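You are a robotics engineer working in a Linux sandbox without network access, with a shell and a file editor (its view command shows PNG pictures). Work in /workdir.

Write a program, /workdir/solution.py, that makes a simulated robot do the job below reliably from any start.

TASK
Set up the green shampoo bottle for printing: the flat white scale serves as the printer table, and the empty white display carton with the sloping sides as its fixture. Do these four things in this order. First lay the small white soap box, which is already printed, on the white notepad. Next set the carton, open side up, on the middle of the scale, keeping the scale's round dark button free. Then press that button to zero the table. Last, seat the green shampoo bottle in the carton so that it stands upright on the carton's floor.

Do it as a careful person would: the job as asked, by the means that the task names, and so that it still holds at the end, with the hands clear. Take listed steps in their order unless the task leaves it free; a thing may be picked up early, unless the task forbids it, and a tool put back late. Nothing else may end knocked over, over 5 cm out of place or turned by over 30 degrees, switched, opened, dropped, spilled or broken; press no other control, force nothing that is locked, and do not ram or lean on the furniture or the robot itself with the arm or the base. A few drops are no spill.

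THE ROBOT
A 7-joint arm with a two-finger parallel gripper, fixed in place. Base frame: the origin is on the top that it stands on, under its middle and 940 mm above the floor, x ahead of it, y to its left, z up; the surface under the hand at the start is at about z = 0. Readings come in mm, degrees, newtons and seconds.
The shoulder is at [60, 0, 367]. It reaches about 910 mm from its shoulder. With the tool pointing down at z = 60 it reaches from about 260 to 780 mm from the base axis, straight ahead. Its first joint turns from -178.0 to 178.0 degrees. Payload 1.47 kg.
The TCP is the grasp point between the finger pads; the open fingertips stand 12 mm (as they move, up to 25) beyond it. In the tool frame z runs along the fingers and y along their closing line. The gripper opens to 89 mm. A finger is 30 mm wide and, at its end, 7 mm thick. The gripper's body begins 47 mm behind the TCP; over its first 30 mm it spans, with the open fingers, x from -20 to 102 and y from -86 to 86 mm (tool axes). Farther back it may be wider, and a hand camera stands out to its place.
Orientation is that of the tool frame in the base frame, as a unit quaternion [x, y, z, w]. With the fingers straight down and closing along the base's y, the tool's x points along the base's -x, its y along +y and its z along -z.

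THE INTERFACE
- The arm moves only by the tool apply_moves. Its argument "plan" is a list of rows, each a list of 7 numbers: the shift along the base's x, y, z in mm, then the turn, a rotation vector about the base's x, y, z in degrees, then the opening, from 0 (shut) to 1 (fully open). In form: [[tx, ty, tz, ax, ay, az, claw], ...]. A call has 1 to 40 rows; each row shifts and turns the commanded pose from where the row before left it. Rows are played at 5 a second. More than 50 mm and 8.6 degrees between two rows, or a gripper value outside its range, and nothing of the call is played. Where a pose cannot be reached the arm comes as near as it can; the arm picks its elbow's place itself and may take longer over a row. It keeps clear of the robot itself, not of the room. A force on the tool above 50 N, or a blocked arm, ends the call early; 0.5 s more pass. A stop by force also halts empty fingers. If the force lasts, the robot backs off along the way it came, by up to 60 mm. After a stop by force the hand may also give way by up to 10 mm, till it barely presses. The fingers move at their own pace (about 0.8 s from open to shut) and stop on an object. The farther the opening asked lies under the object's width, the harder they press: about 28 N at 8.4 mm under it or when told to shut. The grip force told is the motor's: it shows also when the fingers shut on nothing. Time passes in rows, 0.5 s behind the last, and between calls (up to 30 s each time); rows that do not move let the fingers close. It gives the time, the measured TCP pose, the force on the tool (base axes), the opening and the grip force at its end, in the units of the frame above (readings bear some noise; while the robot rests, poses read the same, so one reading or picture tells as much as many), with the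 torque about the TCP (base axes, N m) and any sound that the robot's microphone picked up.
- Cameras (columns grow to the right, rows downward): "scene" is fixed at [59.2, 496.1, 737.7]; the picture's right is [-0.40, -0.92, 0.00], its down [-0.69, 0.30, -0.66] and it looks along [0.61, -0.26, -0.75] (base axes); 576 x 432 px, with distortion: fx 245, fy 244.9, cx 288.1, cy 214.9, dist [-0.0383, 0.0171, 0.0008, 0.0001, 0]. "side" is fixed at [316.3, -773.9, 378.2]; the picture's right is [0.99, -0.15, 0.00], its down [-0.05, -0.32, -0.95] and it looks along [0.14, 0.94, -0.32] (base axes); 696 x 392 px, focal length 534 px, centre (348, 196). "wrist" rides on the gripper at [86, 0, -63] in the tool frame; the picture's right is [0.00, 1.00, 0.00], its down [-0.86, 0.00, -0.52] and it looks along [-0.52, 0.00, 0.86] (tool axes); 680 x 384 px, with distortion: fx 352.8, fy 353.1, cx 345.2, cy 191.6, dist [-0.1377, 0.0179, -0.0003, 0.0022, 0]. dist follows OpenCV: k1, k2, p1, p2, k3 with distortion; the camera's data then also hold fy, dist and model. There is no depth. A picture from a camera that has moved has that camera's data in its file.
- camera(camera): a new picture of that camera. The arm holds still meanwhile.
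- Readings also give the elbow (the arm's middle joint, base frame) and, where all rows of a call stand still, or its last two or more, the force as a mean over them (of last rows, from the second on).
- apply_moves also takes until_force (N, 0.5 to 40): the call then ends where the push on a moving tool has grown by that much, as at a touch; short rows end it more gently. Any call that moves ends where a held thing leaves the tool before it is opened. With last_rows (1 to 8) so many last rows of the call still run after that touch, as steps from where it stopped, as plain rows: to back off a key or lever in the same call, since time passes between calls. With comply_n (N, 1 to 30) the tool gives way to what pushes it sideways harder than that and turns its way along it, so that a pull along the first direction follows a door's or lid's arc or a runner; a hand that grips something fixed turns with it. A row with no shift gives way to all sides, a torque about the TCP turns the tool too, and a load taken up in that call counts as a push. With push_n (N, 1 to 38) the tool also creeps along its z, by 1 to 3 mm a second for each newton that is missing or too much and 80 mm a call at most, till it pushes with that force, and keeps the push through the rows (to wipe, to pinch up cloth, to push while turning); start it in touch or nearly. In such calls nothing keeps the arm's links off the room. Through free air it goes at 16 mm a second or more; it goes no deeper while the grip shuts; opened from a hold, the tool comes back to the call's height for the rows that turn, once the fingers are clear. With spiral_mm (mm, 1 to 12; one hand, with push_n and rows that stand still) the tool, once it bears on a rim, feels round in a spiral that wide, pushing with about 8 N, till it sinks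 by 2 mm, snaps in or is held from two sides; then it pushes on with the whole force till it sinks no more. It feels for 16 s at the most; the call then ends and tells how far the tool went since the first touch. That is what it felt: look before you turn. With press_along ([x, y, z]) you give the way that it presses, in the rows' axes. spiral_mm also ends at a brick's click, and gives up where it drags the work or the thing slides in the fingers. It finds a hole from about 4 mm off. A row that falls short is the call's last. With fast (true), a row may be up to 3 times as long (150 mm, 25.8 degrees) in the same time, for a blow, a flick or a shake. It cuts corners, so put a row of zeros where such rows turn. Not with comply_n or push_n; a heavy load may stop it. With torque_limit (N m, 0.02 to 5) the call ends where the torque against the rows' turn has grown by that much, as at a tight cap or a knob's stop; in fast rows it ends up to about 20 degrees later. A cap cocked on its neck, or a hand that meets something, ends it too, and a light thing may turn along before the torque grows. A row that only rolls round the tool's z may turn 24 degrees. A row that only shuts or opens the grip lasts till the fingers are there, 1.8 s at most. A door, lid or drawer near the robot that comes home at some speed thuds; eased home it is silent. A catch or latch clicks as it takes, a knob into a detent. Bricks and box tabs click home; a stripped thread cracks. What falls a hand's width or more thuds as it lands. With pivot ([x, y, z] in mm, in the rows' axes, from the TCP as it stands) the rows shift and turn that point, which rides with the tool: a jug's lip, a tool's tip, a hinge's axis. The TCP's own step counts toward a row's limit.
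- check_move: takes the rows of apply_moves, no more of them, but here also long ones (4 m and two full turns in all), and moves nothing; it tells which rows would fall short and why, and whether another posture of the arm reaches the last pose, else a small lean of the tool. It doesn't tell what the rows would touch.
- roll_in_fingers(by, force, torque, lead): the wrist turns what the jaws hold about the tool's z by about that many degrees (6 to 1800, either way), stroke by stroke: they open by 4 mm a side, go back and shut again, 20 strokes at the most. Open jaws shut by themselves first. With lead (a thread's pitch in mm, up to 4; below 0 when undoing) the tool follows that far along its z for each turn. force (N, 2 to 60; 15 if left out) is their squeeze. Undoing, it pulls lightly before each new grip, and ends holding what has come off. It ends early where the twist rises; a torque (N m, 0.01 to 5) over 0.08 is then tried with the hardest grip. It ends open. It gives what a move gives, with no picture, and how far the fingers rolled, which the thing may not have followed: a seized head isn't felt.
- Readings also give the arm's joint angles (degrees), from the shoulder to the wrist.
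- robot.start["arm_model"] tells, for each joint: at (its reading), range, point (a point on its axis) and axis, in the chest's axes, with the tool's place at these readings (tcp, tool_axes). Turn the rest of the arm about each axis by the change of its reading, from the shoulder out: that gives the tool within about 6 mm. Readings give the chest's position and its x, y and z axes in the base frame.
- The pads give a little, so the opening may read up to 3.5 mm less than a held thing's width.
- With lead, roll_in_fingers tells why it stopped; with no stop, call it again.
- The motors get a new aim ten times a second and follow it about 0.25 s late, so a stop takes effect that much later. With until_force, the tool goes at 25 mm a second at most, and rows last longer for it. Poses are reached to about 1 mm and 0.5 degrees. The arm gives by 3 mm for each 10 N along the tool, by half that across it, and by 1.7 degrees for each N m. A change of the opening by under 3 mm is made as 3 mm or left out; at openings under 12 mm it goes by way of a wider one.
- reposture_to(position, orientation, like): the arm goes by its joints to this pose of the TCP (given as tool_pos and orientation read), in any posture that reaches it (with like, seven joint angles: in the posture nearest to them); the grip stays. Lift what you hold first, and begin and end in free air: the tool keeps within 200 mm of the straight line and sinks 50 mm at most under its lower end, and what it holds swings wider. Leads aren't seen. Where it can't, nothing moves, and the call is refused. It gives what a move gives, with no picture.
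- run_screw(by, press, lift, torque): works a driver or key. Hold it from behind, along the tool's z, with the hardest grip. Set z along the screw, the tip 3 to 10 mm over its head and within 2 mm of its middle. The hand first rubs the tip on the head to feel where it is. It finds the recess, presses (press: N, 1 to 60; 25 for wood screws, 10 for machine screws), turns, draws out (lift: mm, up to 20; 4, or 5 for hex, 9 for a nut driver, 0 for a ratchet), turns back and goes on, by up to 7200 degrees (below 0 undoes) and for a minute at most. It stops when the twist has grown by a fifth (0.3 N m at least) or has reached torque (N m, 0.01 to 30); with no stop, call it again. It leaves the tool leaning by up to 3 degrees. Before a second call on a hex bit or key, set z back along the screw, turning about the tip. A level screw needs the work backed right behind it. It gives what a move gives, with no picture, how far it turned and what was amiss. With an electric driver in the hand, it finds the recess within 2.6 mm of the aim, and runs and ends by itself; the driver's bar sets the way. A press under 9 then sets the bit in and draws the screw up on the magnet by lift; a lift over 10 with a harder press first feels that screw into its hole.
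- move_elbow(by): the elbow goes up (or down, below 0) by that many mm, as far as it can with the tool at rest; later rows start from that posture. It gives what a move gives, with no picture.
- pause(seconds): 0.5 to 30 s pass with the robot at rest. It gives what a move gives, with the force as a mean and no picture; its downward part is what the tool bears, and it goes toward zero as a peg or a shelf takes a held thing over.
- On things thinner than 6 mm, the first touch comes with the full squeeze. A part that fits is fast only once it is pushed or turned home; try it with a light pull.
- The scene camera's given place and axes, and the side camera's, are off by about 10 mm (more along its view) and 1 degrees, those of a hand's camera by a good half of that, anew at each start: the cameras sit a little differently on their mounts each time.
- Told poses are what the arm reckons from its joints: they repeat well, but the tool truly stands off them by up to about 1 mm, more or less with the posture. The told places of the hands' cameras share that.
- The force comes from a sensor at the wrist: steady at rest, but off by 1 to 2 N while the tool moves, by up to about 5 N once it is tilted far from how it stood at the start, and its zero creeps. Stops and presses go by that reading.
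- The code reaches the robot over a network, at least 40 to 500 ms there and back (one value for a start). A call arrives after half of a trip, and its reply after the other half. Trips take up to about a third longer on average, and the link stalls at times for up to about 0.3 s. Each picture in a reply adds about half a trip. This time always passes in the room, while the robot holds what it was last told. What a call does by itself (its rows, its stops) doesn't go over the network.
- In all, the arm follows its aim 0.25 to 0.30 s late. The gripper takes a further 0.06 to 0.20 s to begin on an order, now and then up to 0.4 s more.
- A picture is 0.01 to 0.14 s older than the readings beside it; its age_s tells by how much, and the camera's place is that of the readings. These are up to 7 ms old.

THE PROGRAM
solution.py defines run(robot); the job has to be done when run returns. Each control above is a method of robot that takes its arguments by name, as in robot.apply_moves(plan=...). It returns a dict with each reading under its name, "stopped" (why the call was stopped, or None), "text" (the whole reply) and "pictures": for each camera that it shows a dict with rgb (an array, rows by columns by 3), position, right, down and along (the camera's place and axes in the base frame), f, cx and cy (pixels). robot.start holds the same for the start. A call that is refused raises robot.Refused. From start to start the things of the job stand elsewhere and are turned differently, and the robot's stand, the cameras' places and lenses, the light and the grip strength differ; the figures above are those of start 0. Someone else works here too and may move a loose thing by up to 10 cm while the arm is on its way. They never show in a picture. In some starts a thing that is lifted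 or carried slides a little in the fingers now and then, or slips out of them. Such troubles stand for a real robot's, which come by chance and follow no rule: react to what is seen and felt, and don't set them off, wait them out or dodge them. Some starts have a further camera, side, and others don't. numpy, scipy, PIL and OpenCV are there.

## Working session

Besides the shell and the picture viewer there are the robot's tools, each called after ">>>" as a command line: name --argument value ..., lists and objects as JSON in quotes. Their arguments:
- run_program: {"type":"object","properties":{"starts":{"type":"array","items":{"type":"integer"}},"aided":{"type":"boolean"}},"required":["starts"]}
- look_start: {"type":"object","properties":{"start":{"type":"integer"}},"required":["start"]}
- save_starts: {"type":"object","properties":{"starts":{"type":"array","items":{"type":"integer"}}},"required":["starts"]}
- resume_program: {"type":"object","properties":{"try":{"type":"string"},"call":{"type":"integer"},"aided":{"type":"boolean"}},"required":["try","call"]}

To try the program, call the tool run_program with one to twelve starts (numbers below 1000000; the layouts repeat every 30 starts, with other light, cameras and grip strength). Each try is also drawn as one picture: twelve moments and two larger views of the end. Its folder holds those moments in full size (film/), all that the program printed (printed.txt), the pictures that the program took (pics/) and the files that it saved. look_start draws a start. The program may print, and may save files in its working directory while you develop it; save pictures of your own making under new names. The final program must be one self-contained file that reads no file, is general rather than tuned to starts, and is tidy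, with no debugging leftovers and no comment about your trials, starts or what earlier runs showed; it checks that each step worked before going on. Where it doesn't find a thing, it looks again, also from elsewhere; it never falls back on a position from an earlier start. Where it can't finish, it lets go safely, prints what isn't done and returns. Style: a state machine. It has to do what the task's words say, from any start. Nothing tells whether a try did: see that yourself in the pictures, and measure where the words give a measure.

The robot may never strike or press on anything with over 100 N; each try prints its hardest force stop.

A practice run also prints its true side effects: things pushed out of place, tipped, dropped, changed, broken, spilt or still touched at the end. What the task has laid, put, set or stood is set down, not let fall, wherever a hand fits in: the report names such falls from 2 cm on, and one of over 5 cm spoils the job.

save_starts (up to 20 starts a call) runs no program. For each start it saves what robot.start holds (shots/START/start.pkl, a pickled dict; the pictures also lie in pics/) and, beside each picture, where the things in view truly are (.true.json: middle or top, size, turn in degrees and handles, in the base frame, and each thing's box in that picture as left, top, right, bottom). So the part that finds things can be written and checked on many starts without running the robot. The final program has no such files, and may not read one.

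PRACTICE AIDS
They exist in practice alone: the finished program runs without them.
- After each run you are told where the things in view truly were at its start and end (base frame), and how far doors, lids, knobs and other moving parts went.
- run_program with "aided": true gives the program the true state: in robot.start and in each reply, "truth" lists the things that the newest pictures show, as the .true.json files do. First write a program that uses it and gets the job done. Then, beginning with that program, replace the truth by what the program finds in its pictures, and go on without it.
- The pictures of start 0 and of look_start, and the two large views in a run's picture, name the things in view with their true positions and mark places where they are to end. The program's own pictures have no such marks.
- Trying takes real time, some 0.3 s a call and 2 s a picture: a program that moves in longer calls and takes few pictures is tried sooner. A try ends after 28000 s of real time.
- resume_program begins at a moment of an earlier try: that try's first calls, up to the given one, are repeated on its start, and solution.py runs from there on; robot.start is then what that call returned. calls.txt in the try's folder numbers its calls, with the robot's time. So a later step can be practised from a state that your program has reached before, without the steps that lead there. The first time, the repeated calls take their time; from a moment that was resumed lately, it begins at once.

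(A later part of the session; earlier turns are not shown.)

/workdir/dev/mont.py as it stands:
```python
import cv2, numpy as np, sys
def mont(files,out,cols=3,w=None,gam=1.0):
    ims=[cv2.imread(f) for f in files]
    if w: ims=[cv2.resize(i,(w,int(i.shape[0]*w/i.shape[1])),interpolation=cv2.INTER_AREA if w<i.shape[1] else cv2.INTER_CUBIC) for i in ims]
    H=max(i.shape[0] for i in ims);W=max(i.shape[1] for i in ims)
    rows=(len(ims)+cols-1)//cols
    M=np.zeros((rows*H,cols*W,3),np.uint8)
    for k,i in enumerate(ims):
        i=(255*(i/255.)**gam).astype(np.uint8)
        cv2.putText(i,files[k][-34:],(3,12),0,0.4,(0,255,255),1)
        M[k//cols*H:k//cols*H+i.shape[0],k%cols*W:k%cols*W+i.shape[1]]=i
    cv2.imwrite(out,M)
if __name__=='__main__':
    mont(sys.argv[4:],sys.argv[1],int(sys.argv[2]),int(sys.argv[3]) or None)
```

View /workdir/dev/m1.png

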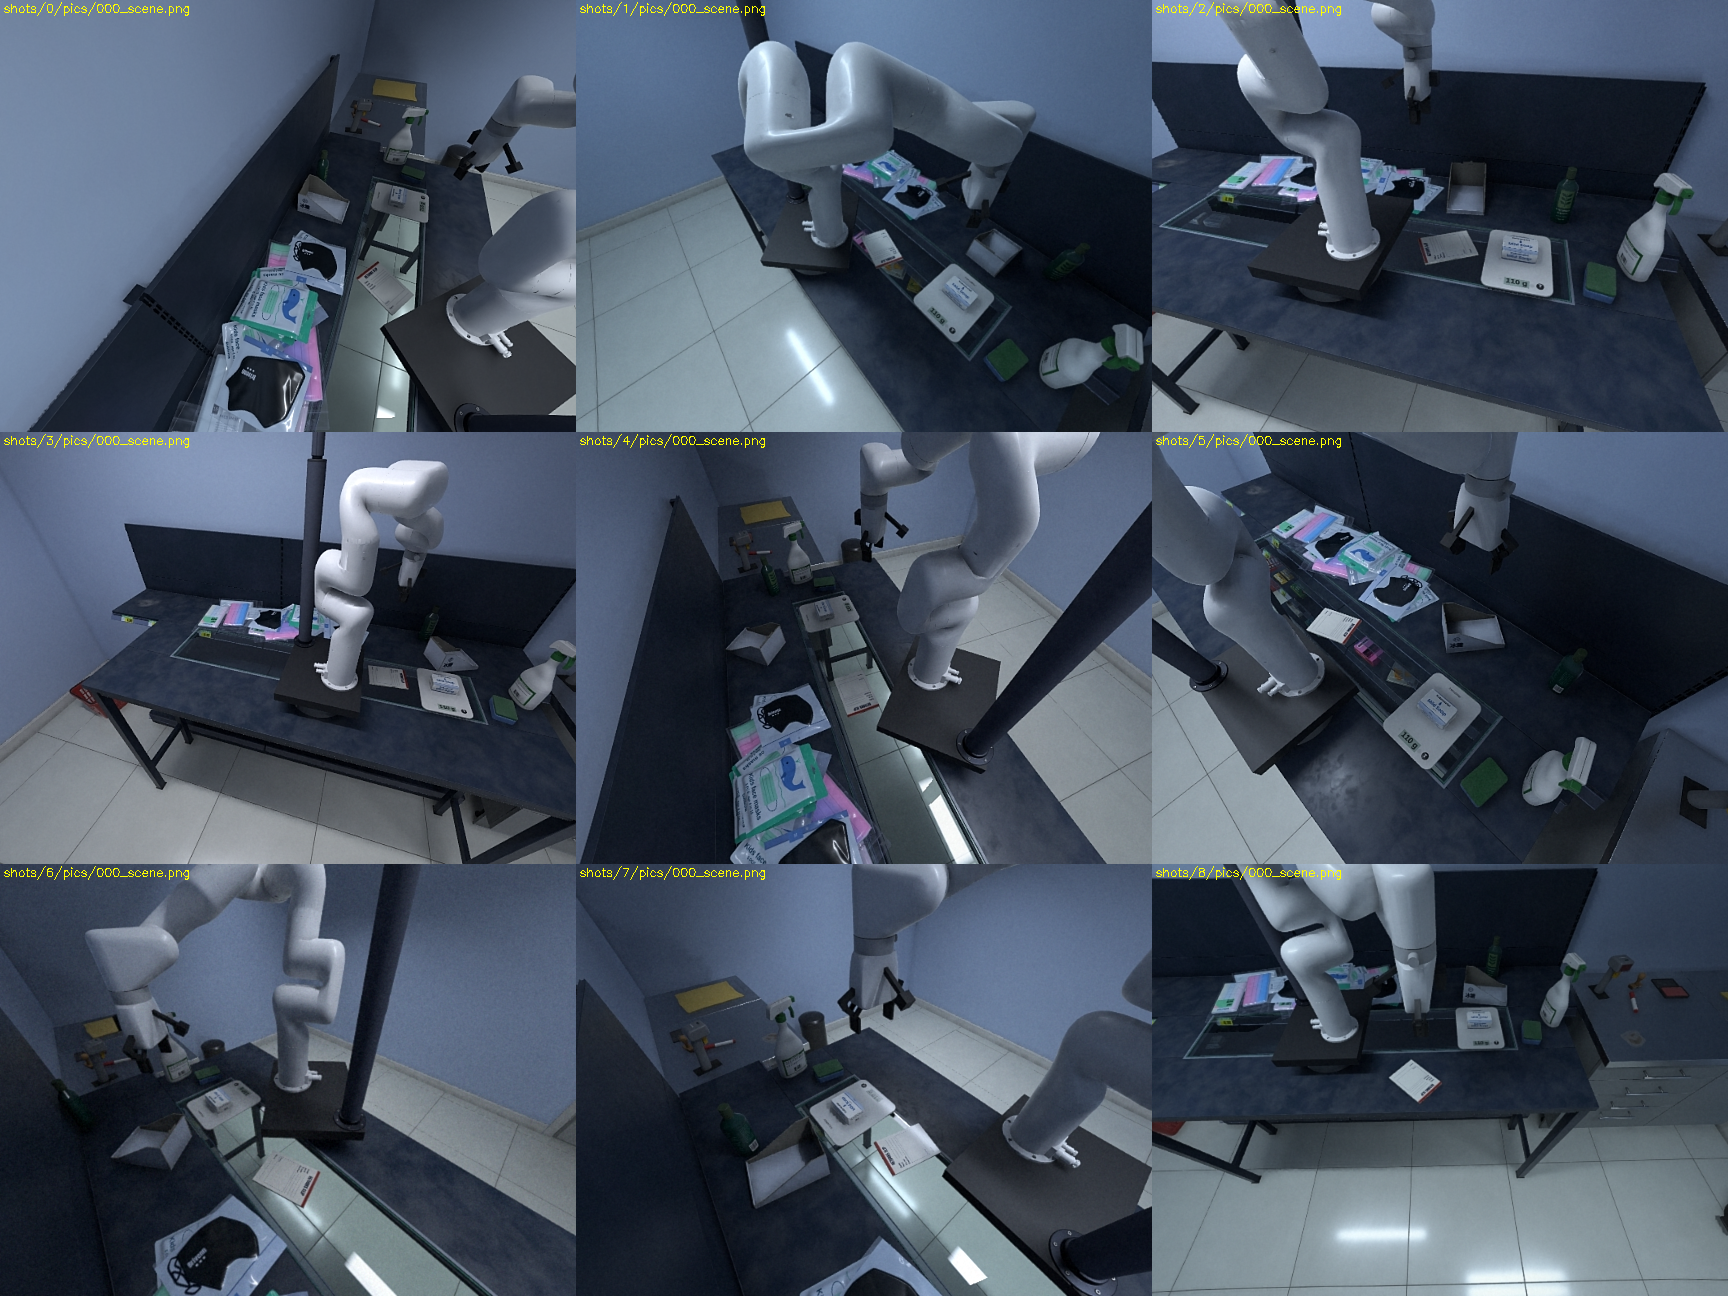

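View /workdir/dev/m2.png

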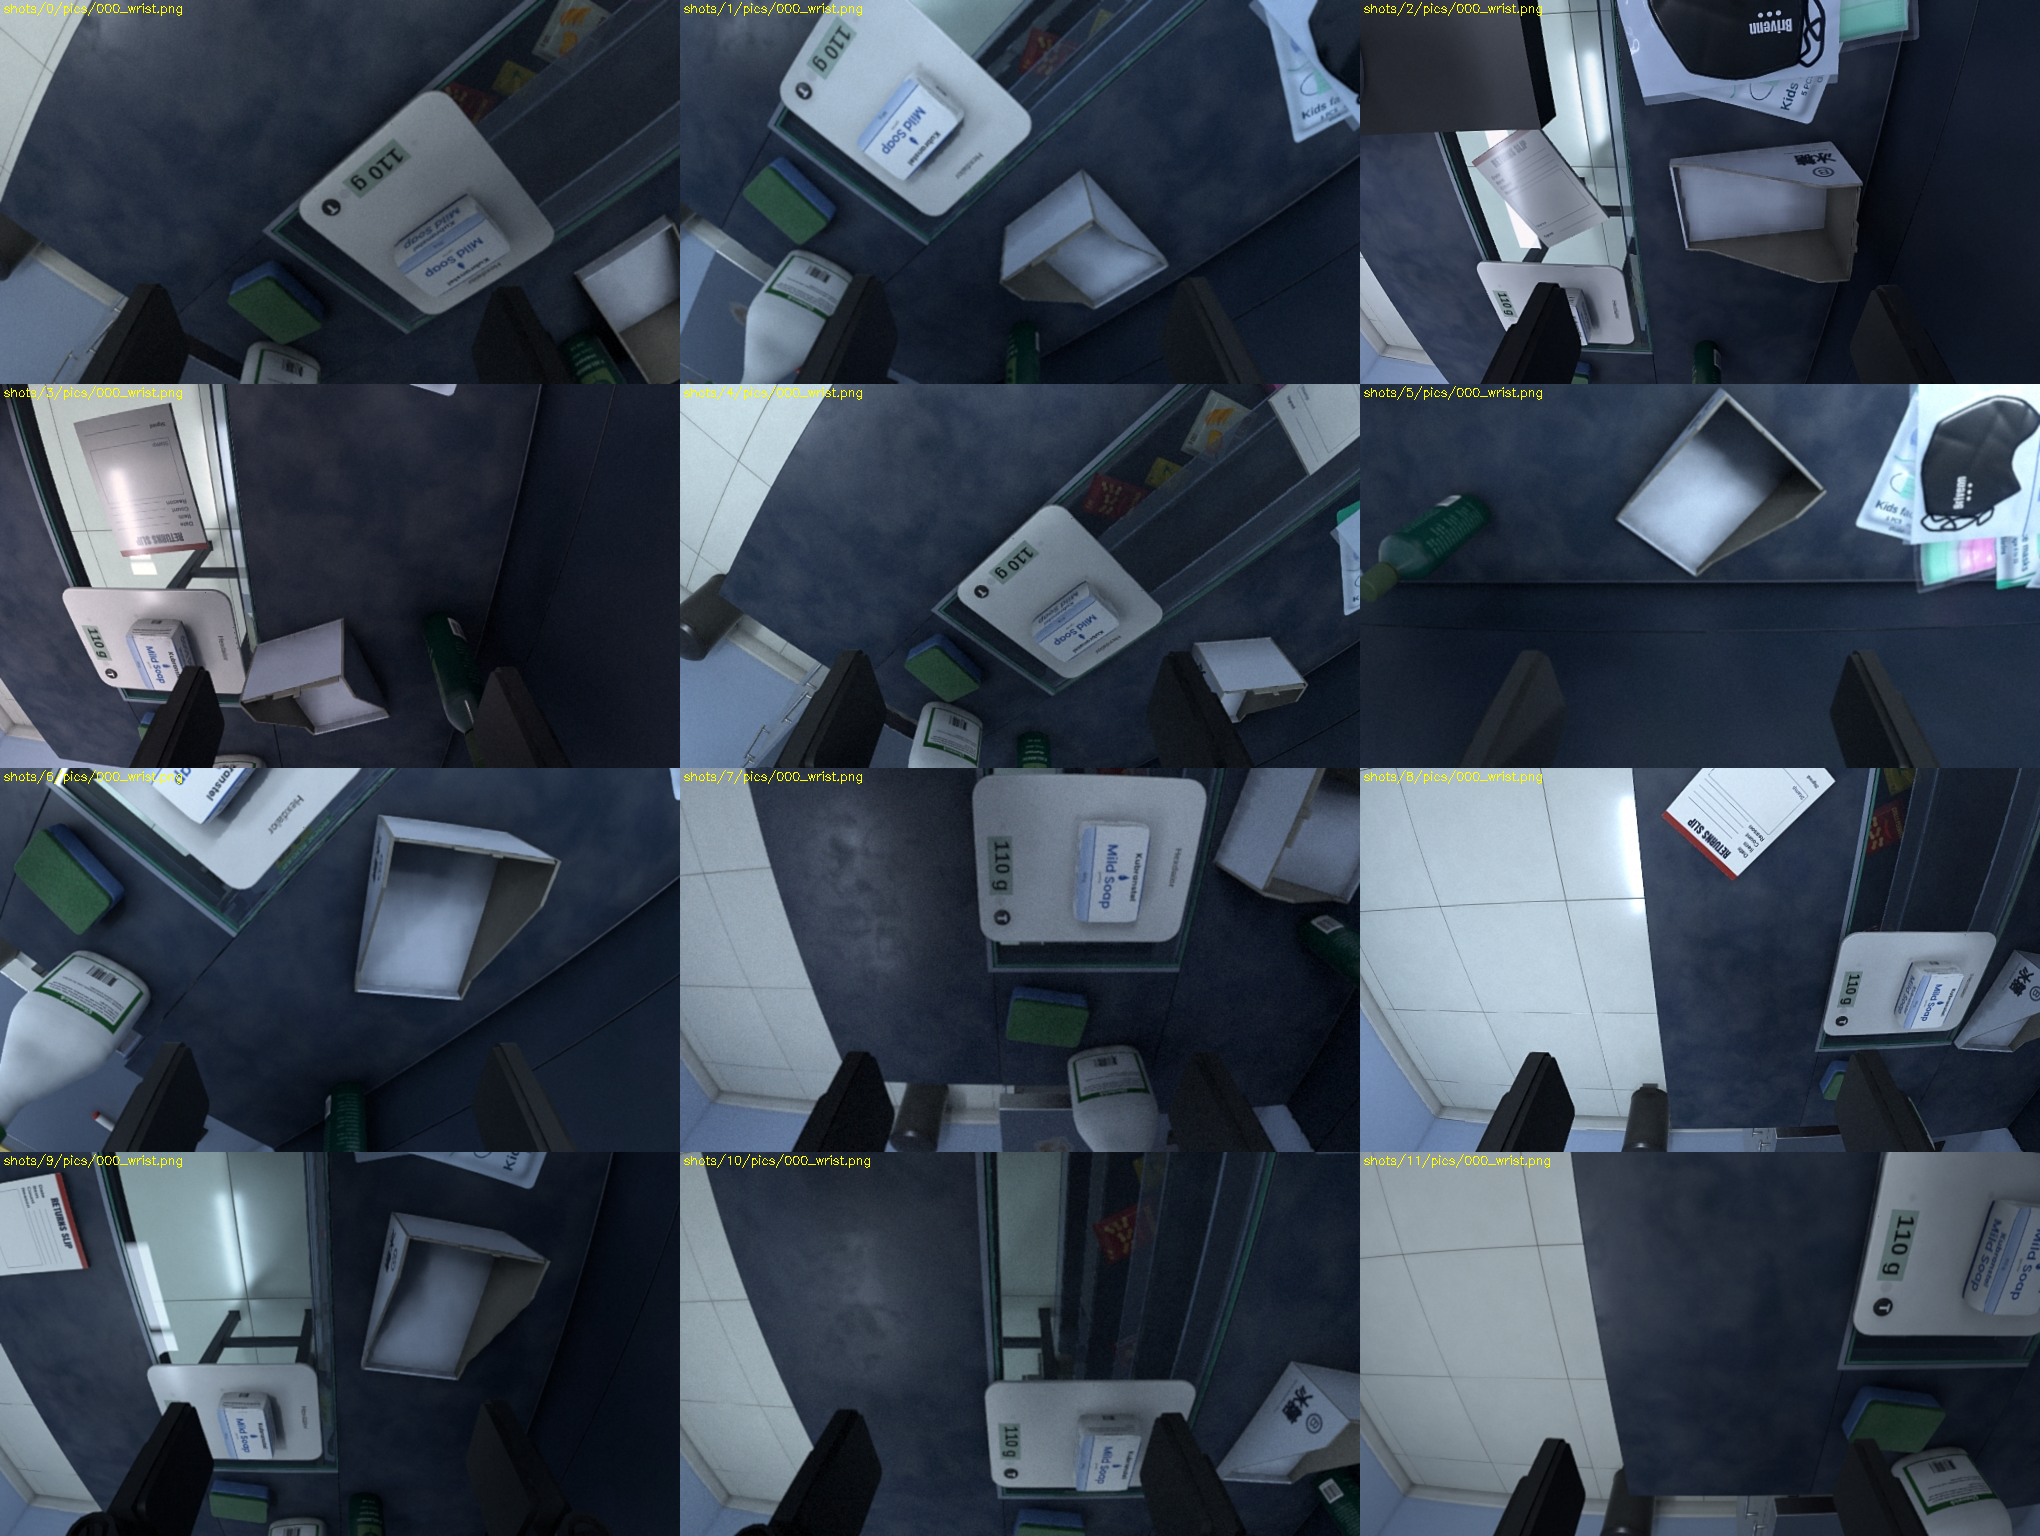

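```bash
cd /workdir; python3 dev/mont.py dev/m1.png 3 0 shots/{1..12}/pics/000_side.png; python3 dev/mont.py dev/m2.png 3 0 shots/{10..18}/pics/000_scene.png
```

```text
(no output)
```

View /workdir/dev/m1.png

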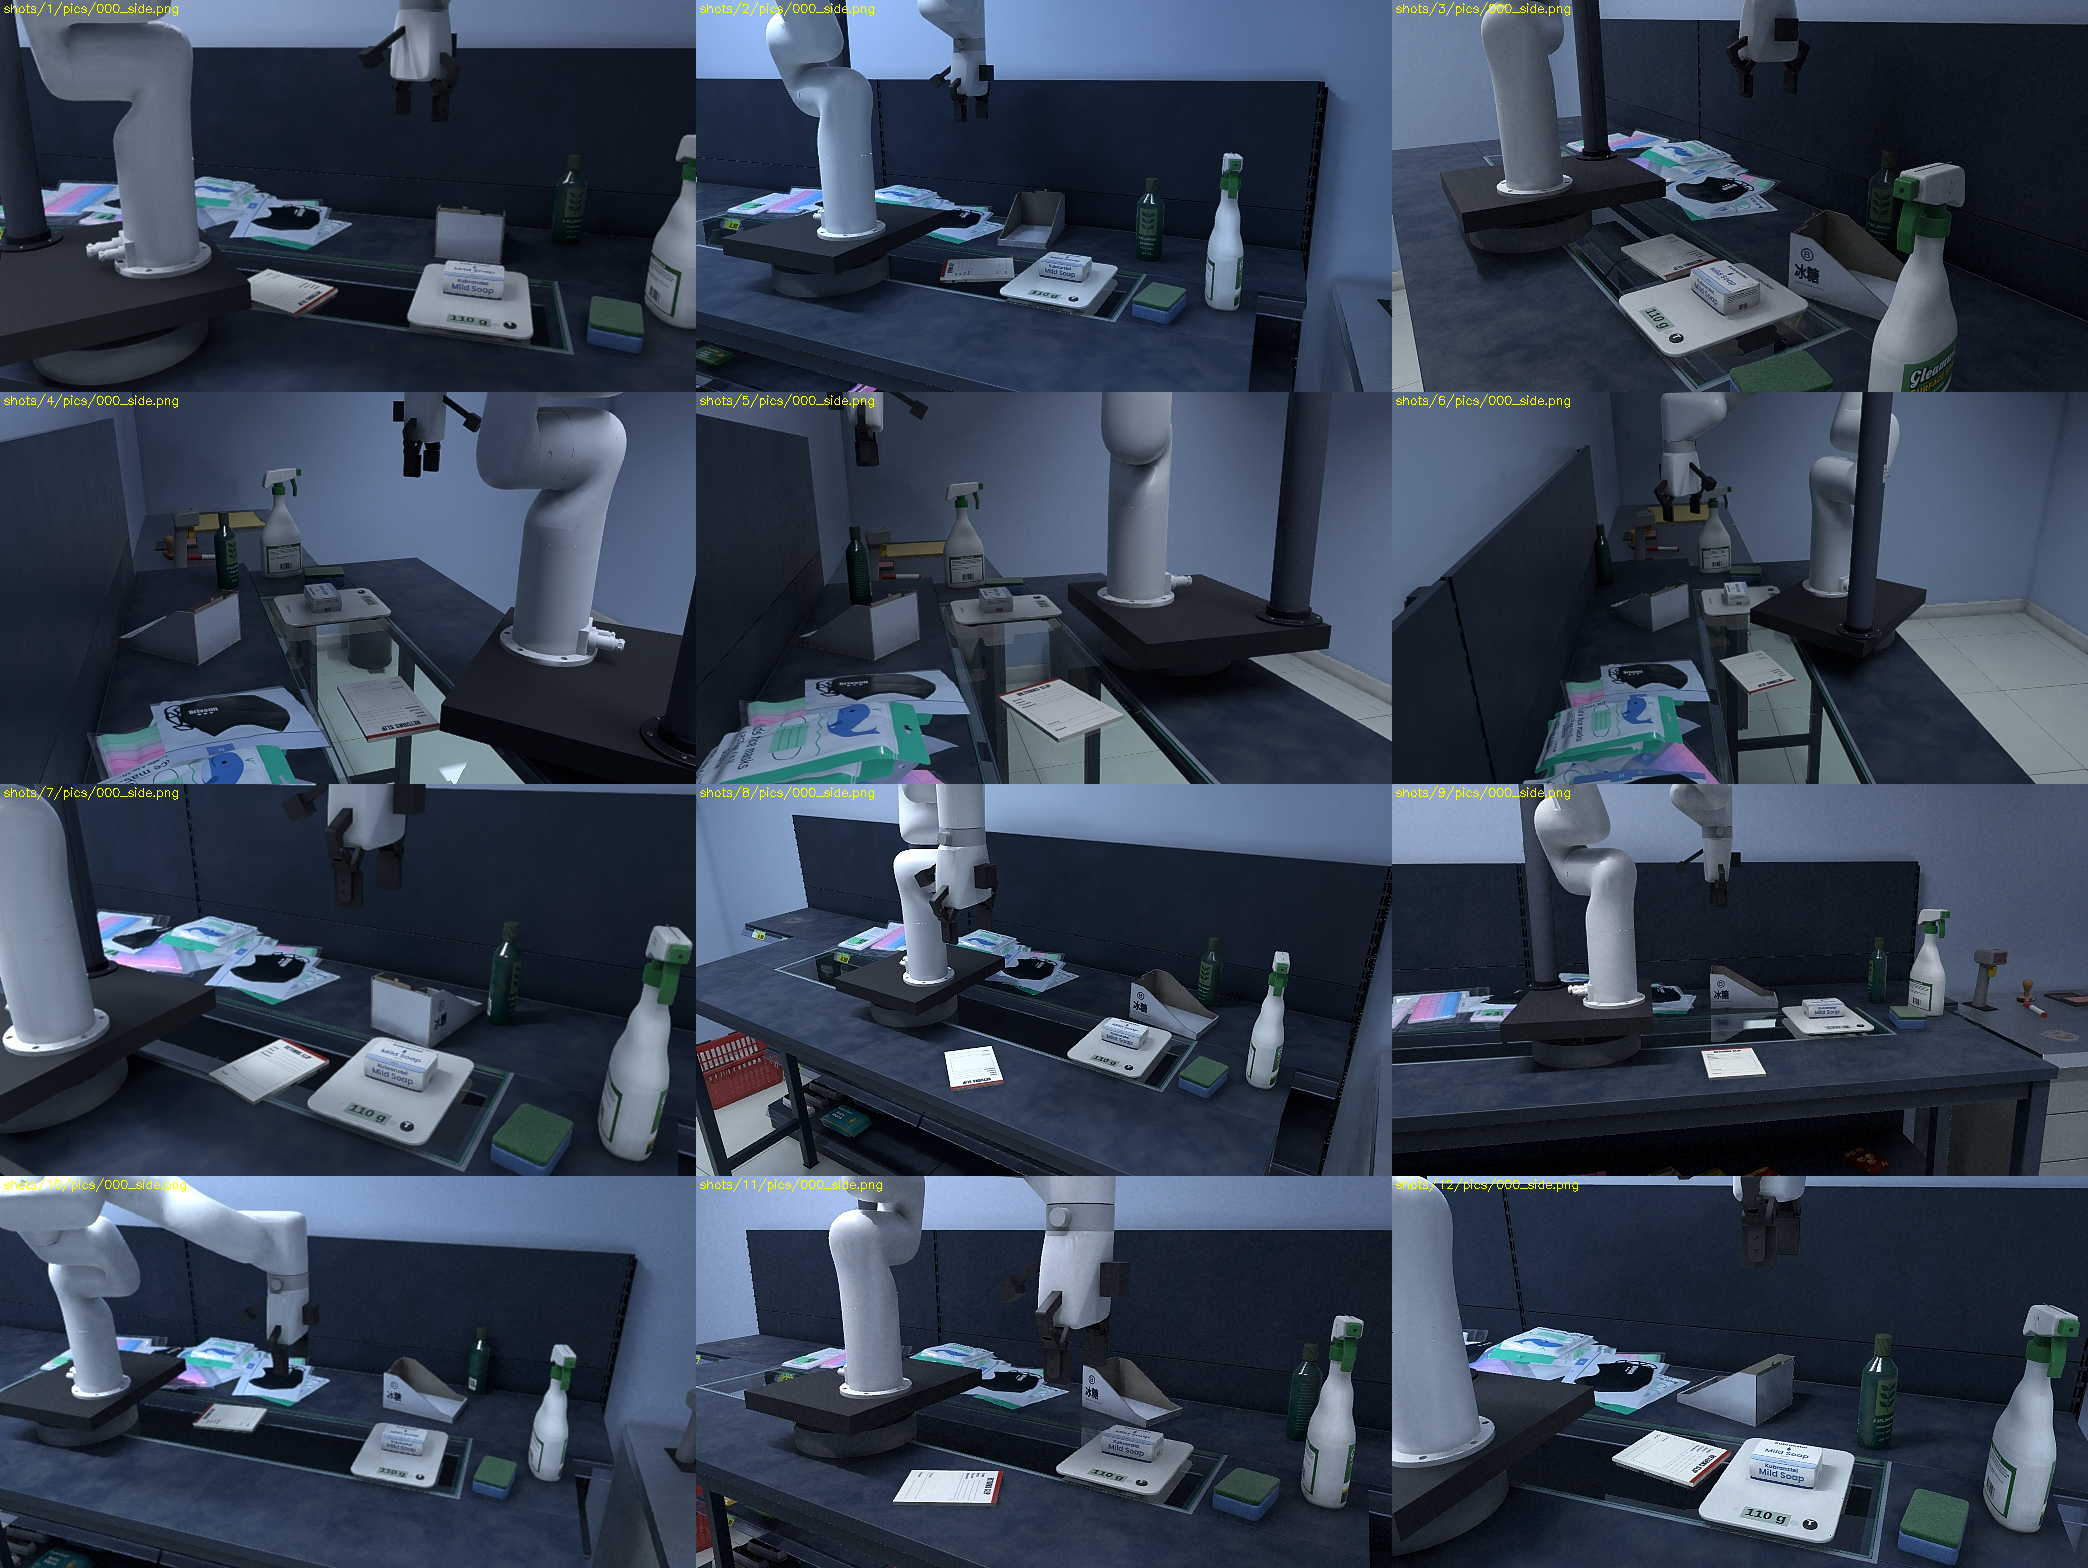

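View /workdir/dev/m2.png

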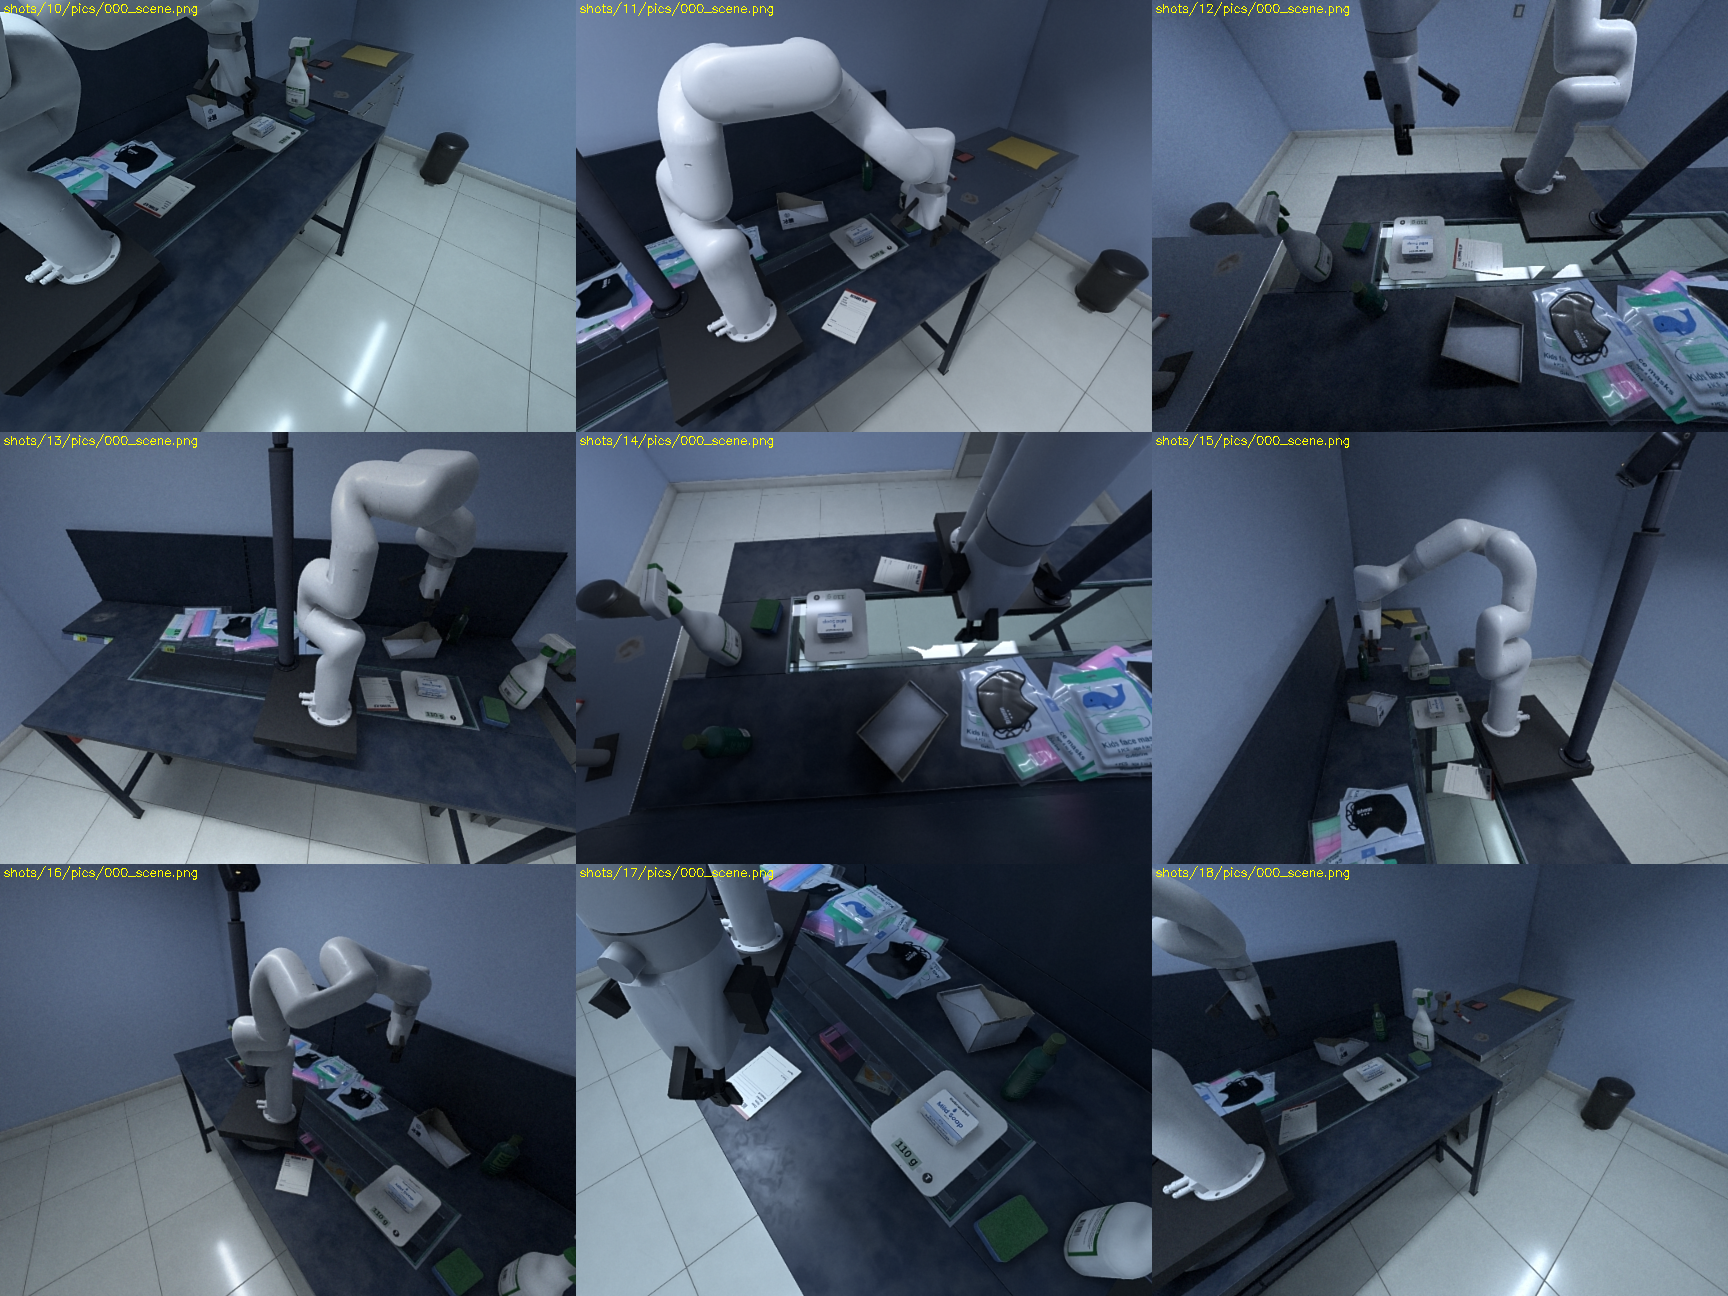

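```bash
cd /workdir; cat > dev/tr.py <<'E'
import pickle, json, glob, sys, numpy as np
def truth(s):
    th={}
    for f in glob.glob(f'/workdir/shots/{s}/pics/*.true.json'):
        for t in json.load(open(f))['things']:
            th[t['name']+('' if 'centre' in t else ' top')]=t
    return th
def R2(a):
    a=np.radians(a);return np.array([[np.cos(a),-np.sin(a)],[np.sin(a),np.cos(a)]])
if __name__=='__main__':
  for s in range(20):
    d=pickle.load(open(f'shots/{s}/start.pkl','rb'))
    th=truth(s)
    sb=th['soap box']; yaw=sb['yaw']; c=np.array(sb['centre'][:2])-R2(yaw)@[0,18]
    f=lambda p: (R2(-yaw)@(np.array(p[:2])-c)).round()
    o=f'{s:2d} yaw {yaw:4.0f} base {f([0,0])} tool {f(d["tool_pos"])} z{d["tool_pos"][2]:.0f}'
    for n in ['display carton','shampoo bottle','returns pad']:
        t=th[n]; o+=f' | {n[:7]} {f(t["centre"])} {(t["yaw"]-yaw+180)%360-180:4.0f} r{np.hypot(*t["centre"][:2]):.0f}'
    o+=f' scale r{np.hypot(*c):.0f}'
    print(o)
  print(truth(0)['spray bottle'],truth(0)['sponge'])
E
python3 dev/tr.py
```

```text
 0 yaw  -45 base [-500. -230.] tool [ -16. -150.] z234 | display [-134.  287.]   -1 r633 | shampoo [-20. 338.]   -1 r744 | returns [-395.   10.]  -32 r262 scale r550
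 1 yaw  -45 base [-450. -230.] tool [-103.   75.] z289 | display [-16. 275.]  178 r666 | shampoo [168. 342.]   23 r843 | returns [-300.  -41.] -107 r242 scale r506
 2 yaw    0 base [-450. -130.] tool [-324.  223.] z304 | display [-189.  278.]    8 r484 | shampoo [118. 225.]   -1 r670 | returns [-196.   18.]  119 r294 scale r468
 3 yaw    0 base [-450. -130.] tool [-204.  240.] z273 | display [ 71. 216.]  112 r625 | shampoo [-21. 359.]   23 r651 | returns [-200.   33.]  -85 r298 scale r468
 4 yaw  -45 base [-500. -230.] tool [ -84. -158.] z306 | display [-66. 304.]  138 r688 | shampoo [238. 192.]  -46 r850 | returns [-387.   21.]   90 r275 scale r550
 5 yaw  -90 base [-300. -230.] tool [-93. 248.] z331 | display [-99. 289.]  139 r557 | shampoo [196. 307.]  154 r731 | returns [-458.    9.]  -70 r287 scale r378
 6 yaw  -45 base [-200. -230.] tool [ -5. 154.] z266 | display [-23. 253.]  129 r515 | shampoo [229. 389.]  175 r753 | returns [-358.   21.]  109 r296 scale r305
 7 yaw    0 base [-450. -230.] tool [-14. -59.] z304 | display [-45. 240.]  169 r620 | shampoo [ 71. 298.]   84 r742 | returns [-191.  -39.]  -13 r322 scale r505
 8 yaw    0 base [-550.  -80.] tool [-190. -278.] z328 | display [ 50. 209.]   81 r666 | shampoo [ 94. 345.]  -26 r772 | returns [-237. -233.] -134 r348 scale r556
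 9 yaw    0 base [-550.  -80.] tool [-239.  143.] z292 | display [-157.  239.]   81 r506 | shampoo [208. 175.] -101 r800 | returns [-264. -220.]    0 r318 scale r556
10 yaw    0 base [-750.  -80.] tool [-216.  -73.] z227 | display [  2. 265.]   80 r827 | shampoo [117. 391.]  112 r987 | returns [-438.   48.]   97 r337 scale r754
11 yaw    0 base [-500. -130.] tool [  22. -243.] z230 | display [-102.  279.]   71 r571 | shampoo [236. 290.] -119 r847 | returns [-201. -215.]  -61 r311 scale r517
12 yaw    0 base [-450. -180.] tool [  4. -86.] z340 | display [-162.  264.] -108 r529 | shampoo [104. 180.]   46 r661 | returns [-184.   37.] -101 r343 scale r485
13 yaw    0 base [-400. -180.] tool [-54. 181.] z264 | display [-34. 267.]  -77 r578 | shampoo [162. 346.]   58 r770 | returns [-173.  -10.] -170 r284 scale r439
14 yaw    0 base [-450. -180.] tool [-236.  113.] z238 | display [-154.  277.]  -48 r544 | shampoo [222. 295.]  102 r823 | returns [-201. -168.]   71 r249 scale r485
15 yaw  -90 base [-200. -230.] tool [ 42. 237.] z303 | display [ 73. 260.]   64 r561 | shampoo [317. 316.]  175 r752 | returns [-322.  -31.]  159 r233 scale r305
16 yaw  -45 base [-500. -181.] tool [-286.  230.] z329 | display [-52. 326.]   82 r676 | shampoo [117. 362.]   26 r822 | returns [-263. -200.]   43 r238 scale r532
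17 yaw  -45 base [-650.  -80.] tool [-154. -238.] z278 | display [-150.  274.] -112 r613 | shampoo [ 37. 181.]  -94 r735 | returns [-309. -222.] -168 r369 scale r655
18 yaw    0 base [-500. -180.] tool [-234.  145.] z253 | display [  2. 269.]  112 r674 | shampoo [183. 242.]  -39 r803 | returns [-289.  -15.]  -18 r268 scale r531
19 yaw  -45 base [-450. -230.] tool [-387.  292.] z282 | display [-98. 292.]  118 r631 | shampoo [195. 258.]   22 r810 | returns [-301.   -9.] -109 r267 scale r506
{'name': 'spray bottle', 'centre': [757.0, -361.0, 135.0], 'size': [111.0, 58.0, 270.0], 'yaw': 55.0, 'tilt': 0, 'foot_top_z': [0.0, 270.0], 'box': [383, 107, 429, 165]} {'name': 'sponge', 'centre': [629.0, -354.0, 16.0], 'corners': [[649.0, -303.0, 3.0], [575.0, -355.0, 3.0], [610.0, -404.0, 17.0], [683.0, -352.0, 29.0]], 'top_z': 32.0, 'box': [399, 166, 425, 184]}
```

```bash
cd /workdir; cat > solution.py <<'E'
import numpy as np, pickle
from scipy.spatial.transform import Rotation as Rot
def run(robot):
    st={'r':robot.start}
    shots=[]
    def go(p,R,g=1.0):
        r=st['r']; p0=np.array(r['tool_pos']); R0=Rot.from_quat(r['orientation'])
        d=np.array(p)-p0; w=(Rot.from_matrix(R)*R0.inv()).as_rotvec(degrees=True)
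        n=int(max(1,np.ceil(np.linalg.norm(d)/40),np.ceil(np.linalg.norm(w)/8)))
        rows=[list(d/n)+list(w/n)+[g]]*n
        c=robot.check_move(plan=rows); print('check',{k:v for k,v in c.items() if k!='pictures'})
        r=robot.apply_moves(plan=rows); st['r']=r
        print(r['text'], list(r.keys()), list(r.get('pictures',{})))
    def shot(c='wrist'):
        r=robot.camera(camera=c); shots.append((c,r)); print(r['text'],list(r.keys()))
    def ori(az,tilt,roll=0):
        R=np.array([[1,0,0],[0,-1,0],[0,0,-1.]])
        return (Rot.from_euler('z',az,degrees=True)*Rot.from_euler('y',-tilt,degrees=True)).as_matrix()@R@Rot.from_euler('z',roll,degrees=True).as_matrix()
    go([400,-285,400],ori(-180,0))
    go([400,-285,400],ori(-90,0))
    go([400,-200,450],ori(-30,30)); shot()
    go([450,0,500],ori(0,50)); shot(); shot('side'); shot('scene')
    go([560,80,300],ori(10,30)); shot()
    go([560,80,200],ori(0,60)); shot(); shot('side')
    go([560,80,200],ori(0,60),0); shot(); shot('side')
    go([470,-50,250],ori(0,30)); 
    go([450,-150,150],ori(-10,0));shot(); shot('side')
    go([450,-150,150],ori(-100,0));shot(); shot('side')
    go([450,-150,150],ori(-100,0),0);shot(); shot('side')
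    go([450,-150,350],ori(-10,0))
    go([330,60,350],ori(10,0)); shot()
    pickle.dump(shots,open('probe.pkl','wb'))
E
```

```text
(no output)
```

>>> run_program --starts '[0]' --aided true

```text
start 0: the program ran to its end; ended at 37 s after 42 calls; force stops 0; side effects: none; picture: runs/002_start0/film.png
truly, at the start (base frame, mm): soap box middle [529.0, -178.0, 35.0], turned -45.0 degrees; returns pad middle [244.0, 95.0, 3.0], turned -77.0 degrees; display carton middle [624.0, 107.0, 48.0], turned -46.0 degrees; kitchen scale pan top [529.0, -178.0, 18.0], turned -45.0 degrees; kitchen scale tare button middle [494.0, -291.0, 19.0], slid to -0.0 (shut 0.0, open 2.0); shampoo bottle middle [741.0, 62.0, 91.0], turned -46.0 degrees; display carton top [624.0, 107.0, 3.0], turned -46.0 degrees; kitchen scale middle [516.0, -191.0, 9.0], turned -45.0 degrees; sponge middle [629.0, -354.0, 16.0]; spray bottle trigger middle [736.0, -391.0, 225.0], turned to -0.0 degrees (shut 0.0, open 20.0); spray bottle middle [757.0, -361.0, 135.0], turned 55.0 degrees
truly, at the end (base frame, mm): soap box middle [529.0, -178.0, 35.0], turned -45.0 degrees; returns pad middle [244.0, 95.0, 3.0], turned -77.0 degrees; display carton middle [624.0, 107.0, 48.0], turned -46.0 degrees; kitchen scale pan top [529.0, -178.0, 18.0], turned -45.0 degrees; kitchen scale tare button middle [494.0, -291.0, 19.0], slid to -0.0 (shut 0.0, open 2.0); shampoo bottle middle [741.0, 62.0, 91.0], turned -46.0 degrees; display carton top [624.0, 107.0, 3.0], turned -46.0 degrees; black cloth mask pack middle [394.0, 264.0, 27.0], turned 54.0 degrees; kids mask pack middle [435.0, 254.0, 6.0], turned 121.0 degrees; pink and green mask pack middle [428.0,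 294.0, 22.0], turned 151.0 degrees
truly, parts that move: kitchen scale tare button slides from 0 (shut) to 2 (open) mm: -0 at the start, -0 to -0 on the way, -0 at the end; spray bottle trigger turns from 0 (shut) to 20 (open) degrees: -0 at the start, -0 to -0 on the way, -0 at the end
pos', 'orientation', 'wrist_force', 'ft_torque', 'opening', 'gripper_force', 'joint angles', 'elbow', "joints allow a turn about the tool's z of", 'chest position', 'chest axes', 'truth', 'pictures'] []
check {'stopped': None, 'text': 'every row is in reach', 'every row is in reach': '', 'truth': [{'name': 'soap box', 'centre': [529.0, -178.0, 35.0], 'size': [92.0, 62.0, 34.0], 'yaw': -45.0, 'tilt': 0, 'foot_top_z': [18.0, 52.0]}, {'name': 'returns pad', 'centre': [244.0, 95.0, 3.0], 'size': [105.0, 148.0, 6.0], 'yaw': -77.0, 'tilt': 0, 'foot_top_z': [0.0, 6.0]}, {'name': 'display carton', 'centre': [624.0, 107.0, 48.0], 'size': [122.0, 182.0, 95.0], 'yaw': -46.0, 'tilt': 0, 'foot_top_z': [0.0, 95.0]}, {'name': 'kitchen scale pan', 'top': [529.0, -178.0, 18.0], 'size': [146.0, 140.0], 'yaw': -45.0}, {'name': 'kitchen scale tare button', 'centre': [494.0, -291.0, 19.0], 'handles': [[494.0, -291.0, 21.0]], 'moves': 'slides', 'axis': [0.0, 0.0, -1.0], 'now': -0.0, 'shut_open': [0.0, 2.0]}, {'name': 'shampoo bottle', 'centre': [741.0, 62.0, 91.0], 'size': [58.0, 45.0, 182.0], 'yaw': -46.0, 'tilt': 0, 'foot_top_z': [0.0, 182.0]}, {'name': 'display carton', 'top': [624.0, 107.0, 3.0], 'size': [116.0, 176.0], 'yaw': -46.0}, {'name': 'kitchen scale', 'centre': [516.0, -191.0, 9.0], 'size': [170.0, 220.0, 18.0], 'yaw': -45.0, 'tilt': 0, 'foot_top_z': [0.0, 18.0]}, {'name': 'spray bottle trigger', 'centre': [736.0, -391.0, 225.0], 'handles': [[732.0, -396.0, 220.0]], 'moves': 'turns', 'axis': [0.82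, -0.57, 0.0], 'pivot': [738.0, -387.0, 248.0], 'now': -0.0, 'shut_open': [0.0, 20.0]}, {'name': 'sponge', 'centre': [629.0, -354.0, 16.0], 'corners': [[649.0, -303.0, 3.0], [575.0, -355.0, 3.0], [610.0, -404.0, 17.0], [683.0, -352.0, 29.0]], 'top_z': 32.0}]}
time: 36.5
tool_pos: [330.2, 60.7, 350.0]
orientation: [0.996, 0.087, -0.001, 0.004]
wrist_force: [0.1, 0.7, -0.3]
ft_torque: [-0.1, 0.01, 0.01]
opening: 89.0
gripper_force: 0.2
joint angles: [94.5, 46.8, -118.3, 127.1, -139.9, -81.8, 129.7]
elbow: [90.0, 200.0, 585.9]
joints allow a turn about the tool's z of: [60.0, -350.0]
chest position: [-0.0, 0.0, 367.0]
chest axes: [[1.0, 0.0001, 0.0], [-0.0001, 1.0, 0.0], [0.0, 0.0, 1.0]] ['stopped', 'text', 'time', 'tool_pos', 'orientation', 'wrist_force', 'ft_torque', 'opening', 'gripper_force', 'joint angles', 'elbow', "joints allow a turn about the tool's z of", 'chest position', 'chest axes', 'truth', 'pictures'] []
taken ['stopped', 'text', 'taken', 'truth', 'pictures']
```

```bash
cd /workdir; ls runs/002_start0 runs/002_start0/*/; cat runs/002_start0/calls.txt | cut -c1-150 | head -20; grep -E "^(time|tool_pos|joint|orientation|check|wrist_f)" runs/002_start0/printed.txt | cut -c1-260 | sed "s/'truth'.*//"
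```

```text
runs/002_start0:
calls.txt
film
film.png
pics
printed.txt
probe.pkl
solution.py

runs/002_start0/film/:
00_0s.png
01_5s.png
02_5s.png
03_10s.png
04_11s.png
05_18s.png
06_18s.png
07_23s.png
08_28s.png
09_34s.png
10_34s.png
11_37s.png

runs/002_start0/pics/:
000_scene.json
000_scene.png
000_side.json
000_side.png
000_wrist.json
000_wrist.png
008_wrist.json
008_wrist.png
012_wrist.json
012_wrist.png
013_side.json
013_side.png
014_scene.json
014_scene.png
017_wrist.json
017_wrist.png
021_wrist.json
021_wrist.png
022_side.json
022_side.png
025_wrist.json
025_wrist.png
026_side.json
026_side.png
032_wrist.json
032_wrist.png
033_side.json
033_side.png
037_wrist.json
037_wrist.png
038_side.json
038_side.png
041_wrist.json
041_wrist.png
042_side.json
042_side.png
048_wrist.json
048_wrist.png
1 0.2 s check_move
2 1.9 s apply_moves
3 2.1 s check_move
4 5.3 s apply_moves
5 5.5 s check_move
6 8.0 s apply_moves
7 8.2 s camera
8 8.5 s check_move
9 10.5 s apply_moves
10 10.7 s camera
11 11.2 s camera
12 11.5 s camera
13 11.8 s check_move
14 14.1 s apply_moves
15 14.2 s camera
16 14.5 s check_move
17 17.7 s apply_moves
18 17.9 s camera
19 18.2 s camera
20 18.5 s check_move
check {'stopped': None, 'text': 'every row is in reach', 'every row is in reach': '', 
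time: 1.9
tool_pos: [399.6, -285.0, 399.3]
orientation: [-0.001, 1.0, 0.0, 0.0]
wrist_force: [-0.8, 0.2, -0.5]
joint angles: [-28.8, -7.1, -10.5, 112.6, -1.3, 74.3, 140.9]
joints allow a turn about the tool's z of: [30.0, -320.0]
check {'stopped': None, 'text': 'every row is in reach', 'every row is in reach': '', 
time: 5.3
tool_pos: [400.2, -284.7, 400.6]
orientation: [0.708, -0.707, -0.002, 0.001]
wrist_force: [-0.7, 0.1, -0.2]
joint angles: [-23.8, -7.0, -15.1, 112.2, -2.0, 74.8, 51.6]
joints allow a turn about the tool's z of: [120.0, -230.0]
check {'stopped': None, 'text': 'every row is in reach', 'every row is in reach': '', 
time: 8.0
tool_pos: [399.8, -200.3, 450.6]
orientation: [0.933, -0.251, 0.251, 0.064]
wrist_force: [-0.4, 0.4, -0.1]
joint angles: [-13.0, -40.9, -13.9, 141.9, -14.4, 48.5, 10.8]
joints allow a turn about the tool's z of: [220.0, -220.0]
check {'stopped': None, 'text': 'every row is in reach', 'every row is in reach': '', 
time: 10.5
tool_pos: [449.7, 0.5, 499.6]
orientation: [0.907, 0.0, 0.42, 0.003]
wrist_force: [0.0, -0.2, -0.1]
joint angles: [4.9, -52.1, -4.1, 152.6, -8.5, 29.9, 6.4]
joints allow a turn about the tool's z of: [200.0, -220.0]
check {'stopped': None, 'text': 'every row is in reach', 'every row is in reach': '', 
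time: 14.1
tool_pos: [561.2, 80.1, 300.2]
orientation: [0.961, 0.084, 0.261, -0.024]
wrist_force: [-0.5, 0.3, -0.4]
joint angles: [16.5, -6.1, -7.6, 141.4, -0.5, 14.3, -0.8]
joints allow a turn about the tool's z of: [180.0, -180.0]
check {'stopped': None, 'text': 'every row is in reach', 'every row is in reach': '', 
time: 17.7
tool_pos: [559.6, 80.6, 201.3]
orientation: [0.867, 0.003, 0.498, -0.002]
wrist_force: [-0.8, 0.5, -0.1]
joint angles: [76.1, 56.4, -67.8, 153.0, -12.5, -57.8, 59.9]
joints allow a turn about the tool's z of: [270.0, -300.0]
check {'stopped': None, 'text': 'every row is in reach', 'every row is in reach': '', 
time: 20.0
tool_pos: [560.1, 79.9, 199.1]
orientation: [0.865, -0.003, 0.502, -0.001]
wrist_force: [-0.6, 0.5, -0.4]
joint angles: [75.9, 57.1, -66.9, 152.9, -10.7, -58.0, 60.1]
joints allow a turn about the tool's z of: [270.0, -300.0]
check {'stopped': None, 'text': 'every row is in reach', 'every row is in reach': '', 
time: 22.7
tool_pos: [470.4, -50.9, 250.0]
orientation: [0.965, 0.001, 0.261, 0.0]
wrist_force: [-1.1, 0.0, -0.6]
joint angles: [76.6, 20.4, -105.2, 140.7, -111.2, -34.3, 99.3]
joints allow a turn about the tool's z of: [80.0, -320.0]
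check {'stopped': None, 'text': 'every row is in reach', 'every row is in reach': '', 
time: 24.6
tool_pos: [449.9, -150.3, 149.8]
orientation: [0.996, -0.086, -0.004, 0.0]
wrist_force: [-0.5, 0.2, -0.1]
joint angles: [24.3, 54.3, -68.8, 109.4, -121.4, -62.0, 119.8]
joints allow a turn about the tool's z of: [60.0, -340.0]
check {'stopped': None, 'text': 'would fall short: row 10, 11, 12 (row 10: joint 6, 7 at its end (1 is at the shoulder); short by 1.0 mm and 7.0 degrees; another posture of the arm reaches the last pose)', 'would fall short': 'row 10, 11, 12 (row 10: joint 6, 
time: 28.2
tool_pos: [448.4, -150.1, 149.3]
orientation: [0.775, -0.632, -0.002, 0.003]
wrist_force: [-0.6, 0.3, -0.6]
joint angles: [30.4, 90.7, -94.6, 113.0, -91.6, -94.4, 175.8]
joints allow a turn about the tool's z of: [0.0, -350.0]
check {'stopped': None, 'text': 'would fall short: row 1, 2, 3 (row 1: joint 6, 7 at its end (1 is at the shoulder); short by 1.0 mm and 7.0 degrees; another posture of the arm reaches the last pose)', 'would fall short': 'row 1, 2, 3 (row 1: joint 6, 7 at its
time: 30.6
tool_pos: [448.5, -149.7, 149.3]
orientation: [0.776, -0.631, 0.001, 0.0]
wrist_force: [-0.5, 0.2, -0.2]
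joint angles: [30.7, 90.5, -94.5, 113.6, -91.4, -94.2, 175.4]
joints allow a turn about the tool's z of: [0.0, -350.0]
check {'stopped': None, 'text': 'every row is in reach', 'every row is in reach': '', 
time: 34.0
tool_pos: [450.1, -150.8, 350.9]
orientation: [0.996, -0.088, 0.001, -0.001]
wrist_force: [-0.2, 0.5, -0.2]
joint angles: [29.1, 45.1, -86.4, 93.0, -134.7, -85.4, 129.6]
joints allow a turn about the tool's z of: [50.0, -340.0]
check {'stopped': None, 'text': 'every row is in reach', 'every row is in reach': '', 
time: 36.5
tool_pos: [330.2, 60.7, 350.0]
orientation: [0.996, 0.087, -0.001, 0.004]
wrist_force: [0.1, 0.7, -0.3]
joint angles: [94.5, 46.8, -118.3, 127.1, -139.9, -81.8, 129.7]
joints allow a turn about the tool's z of: [60.0, -350.0]
```

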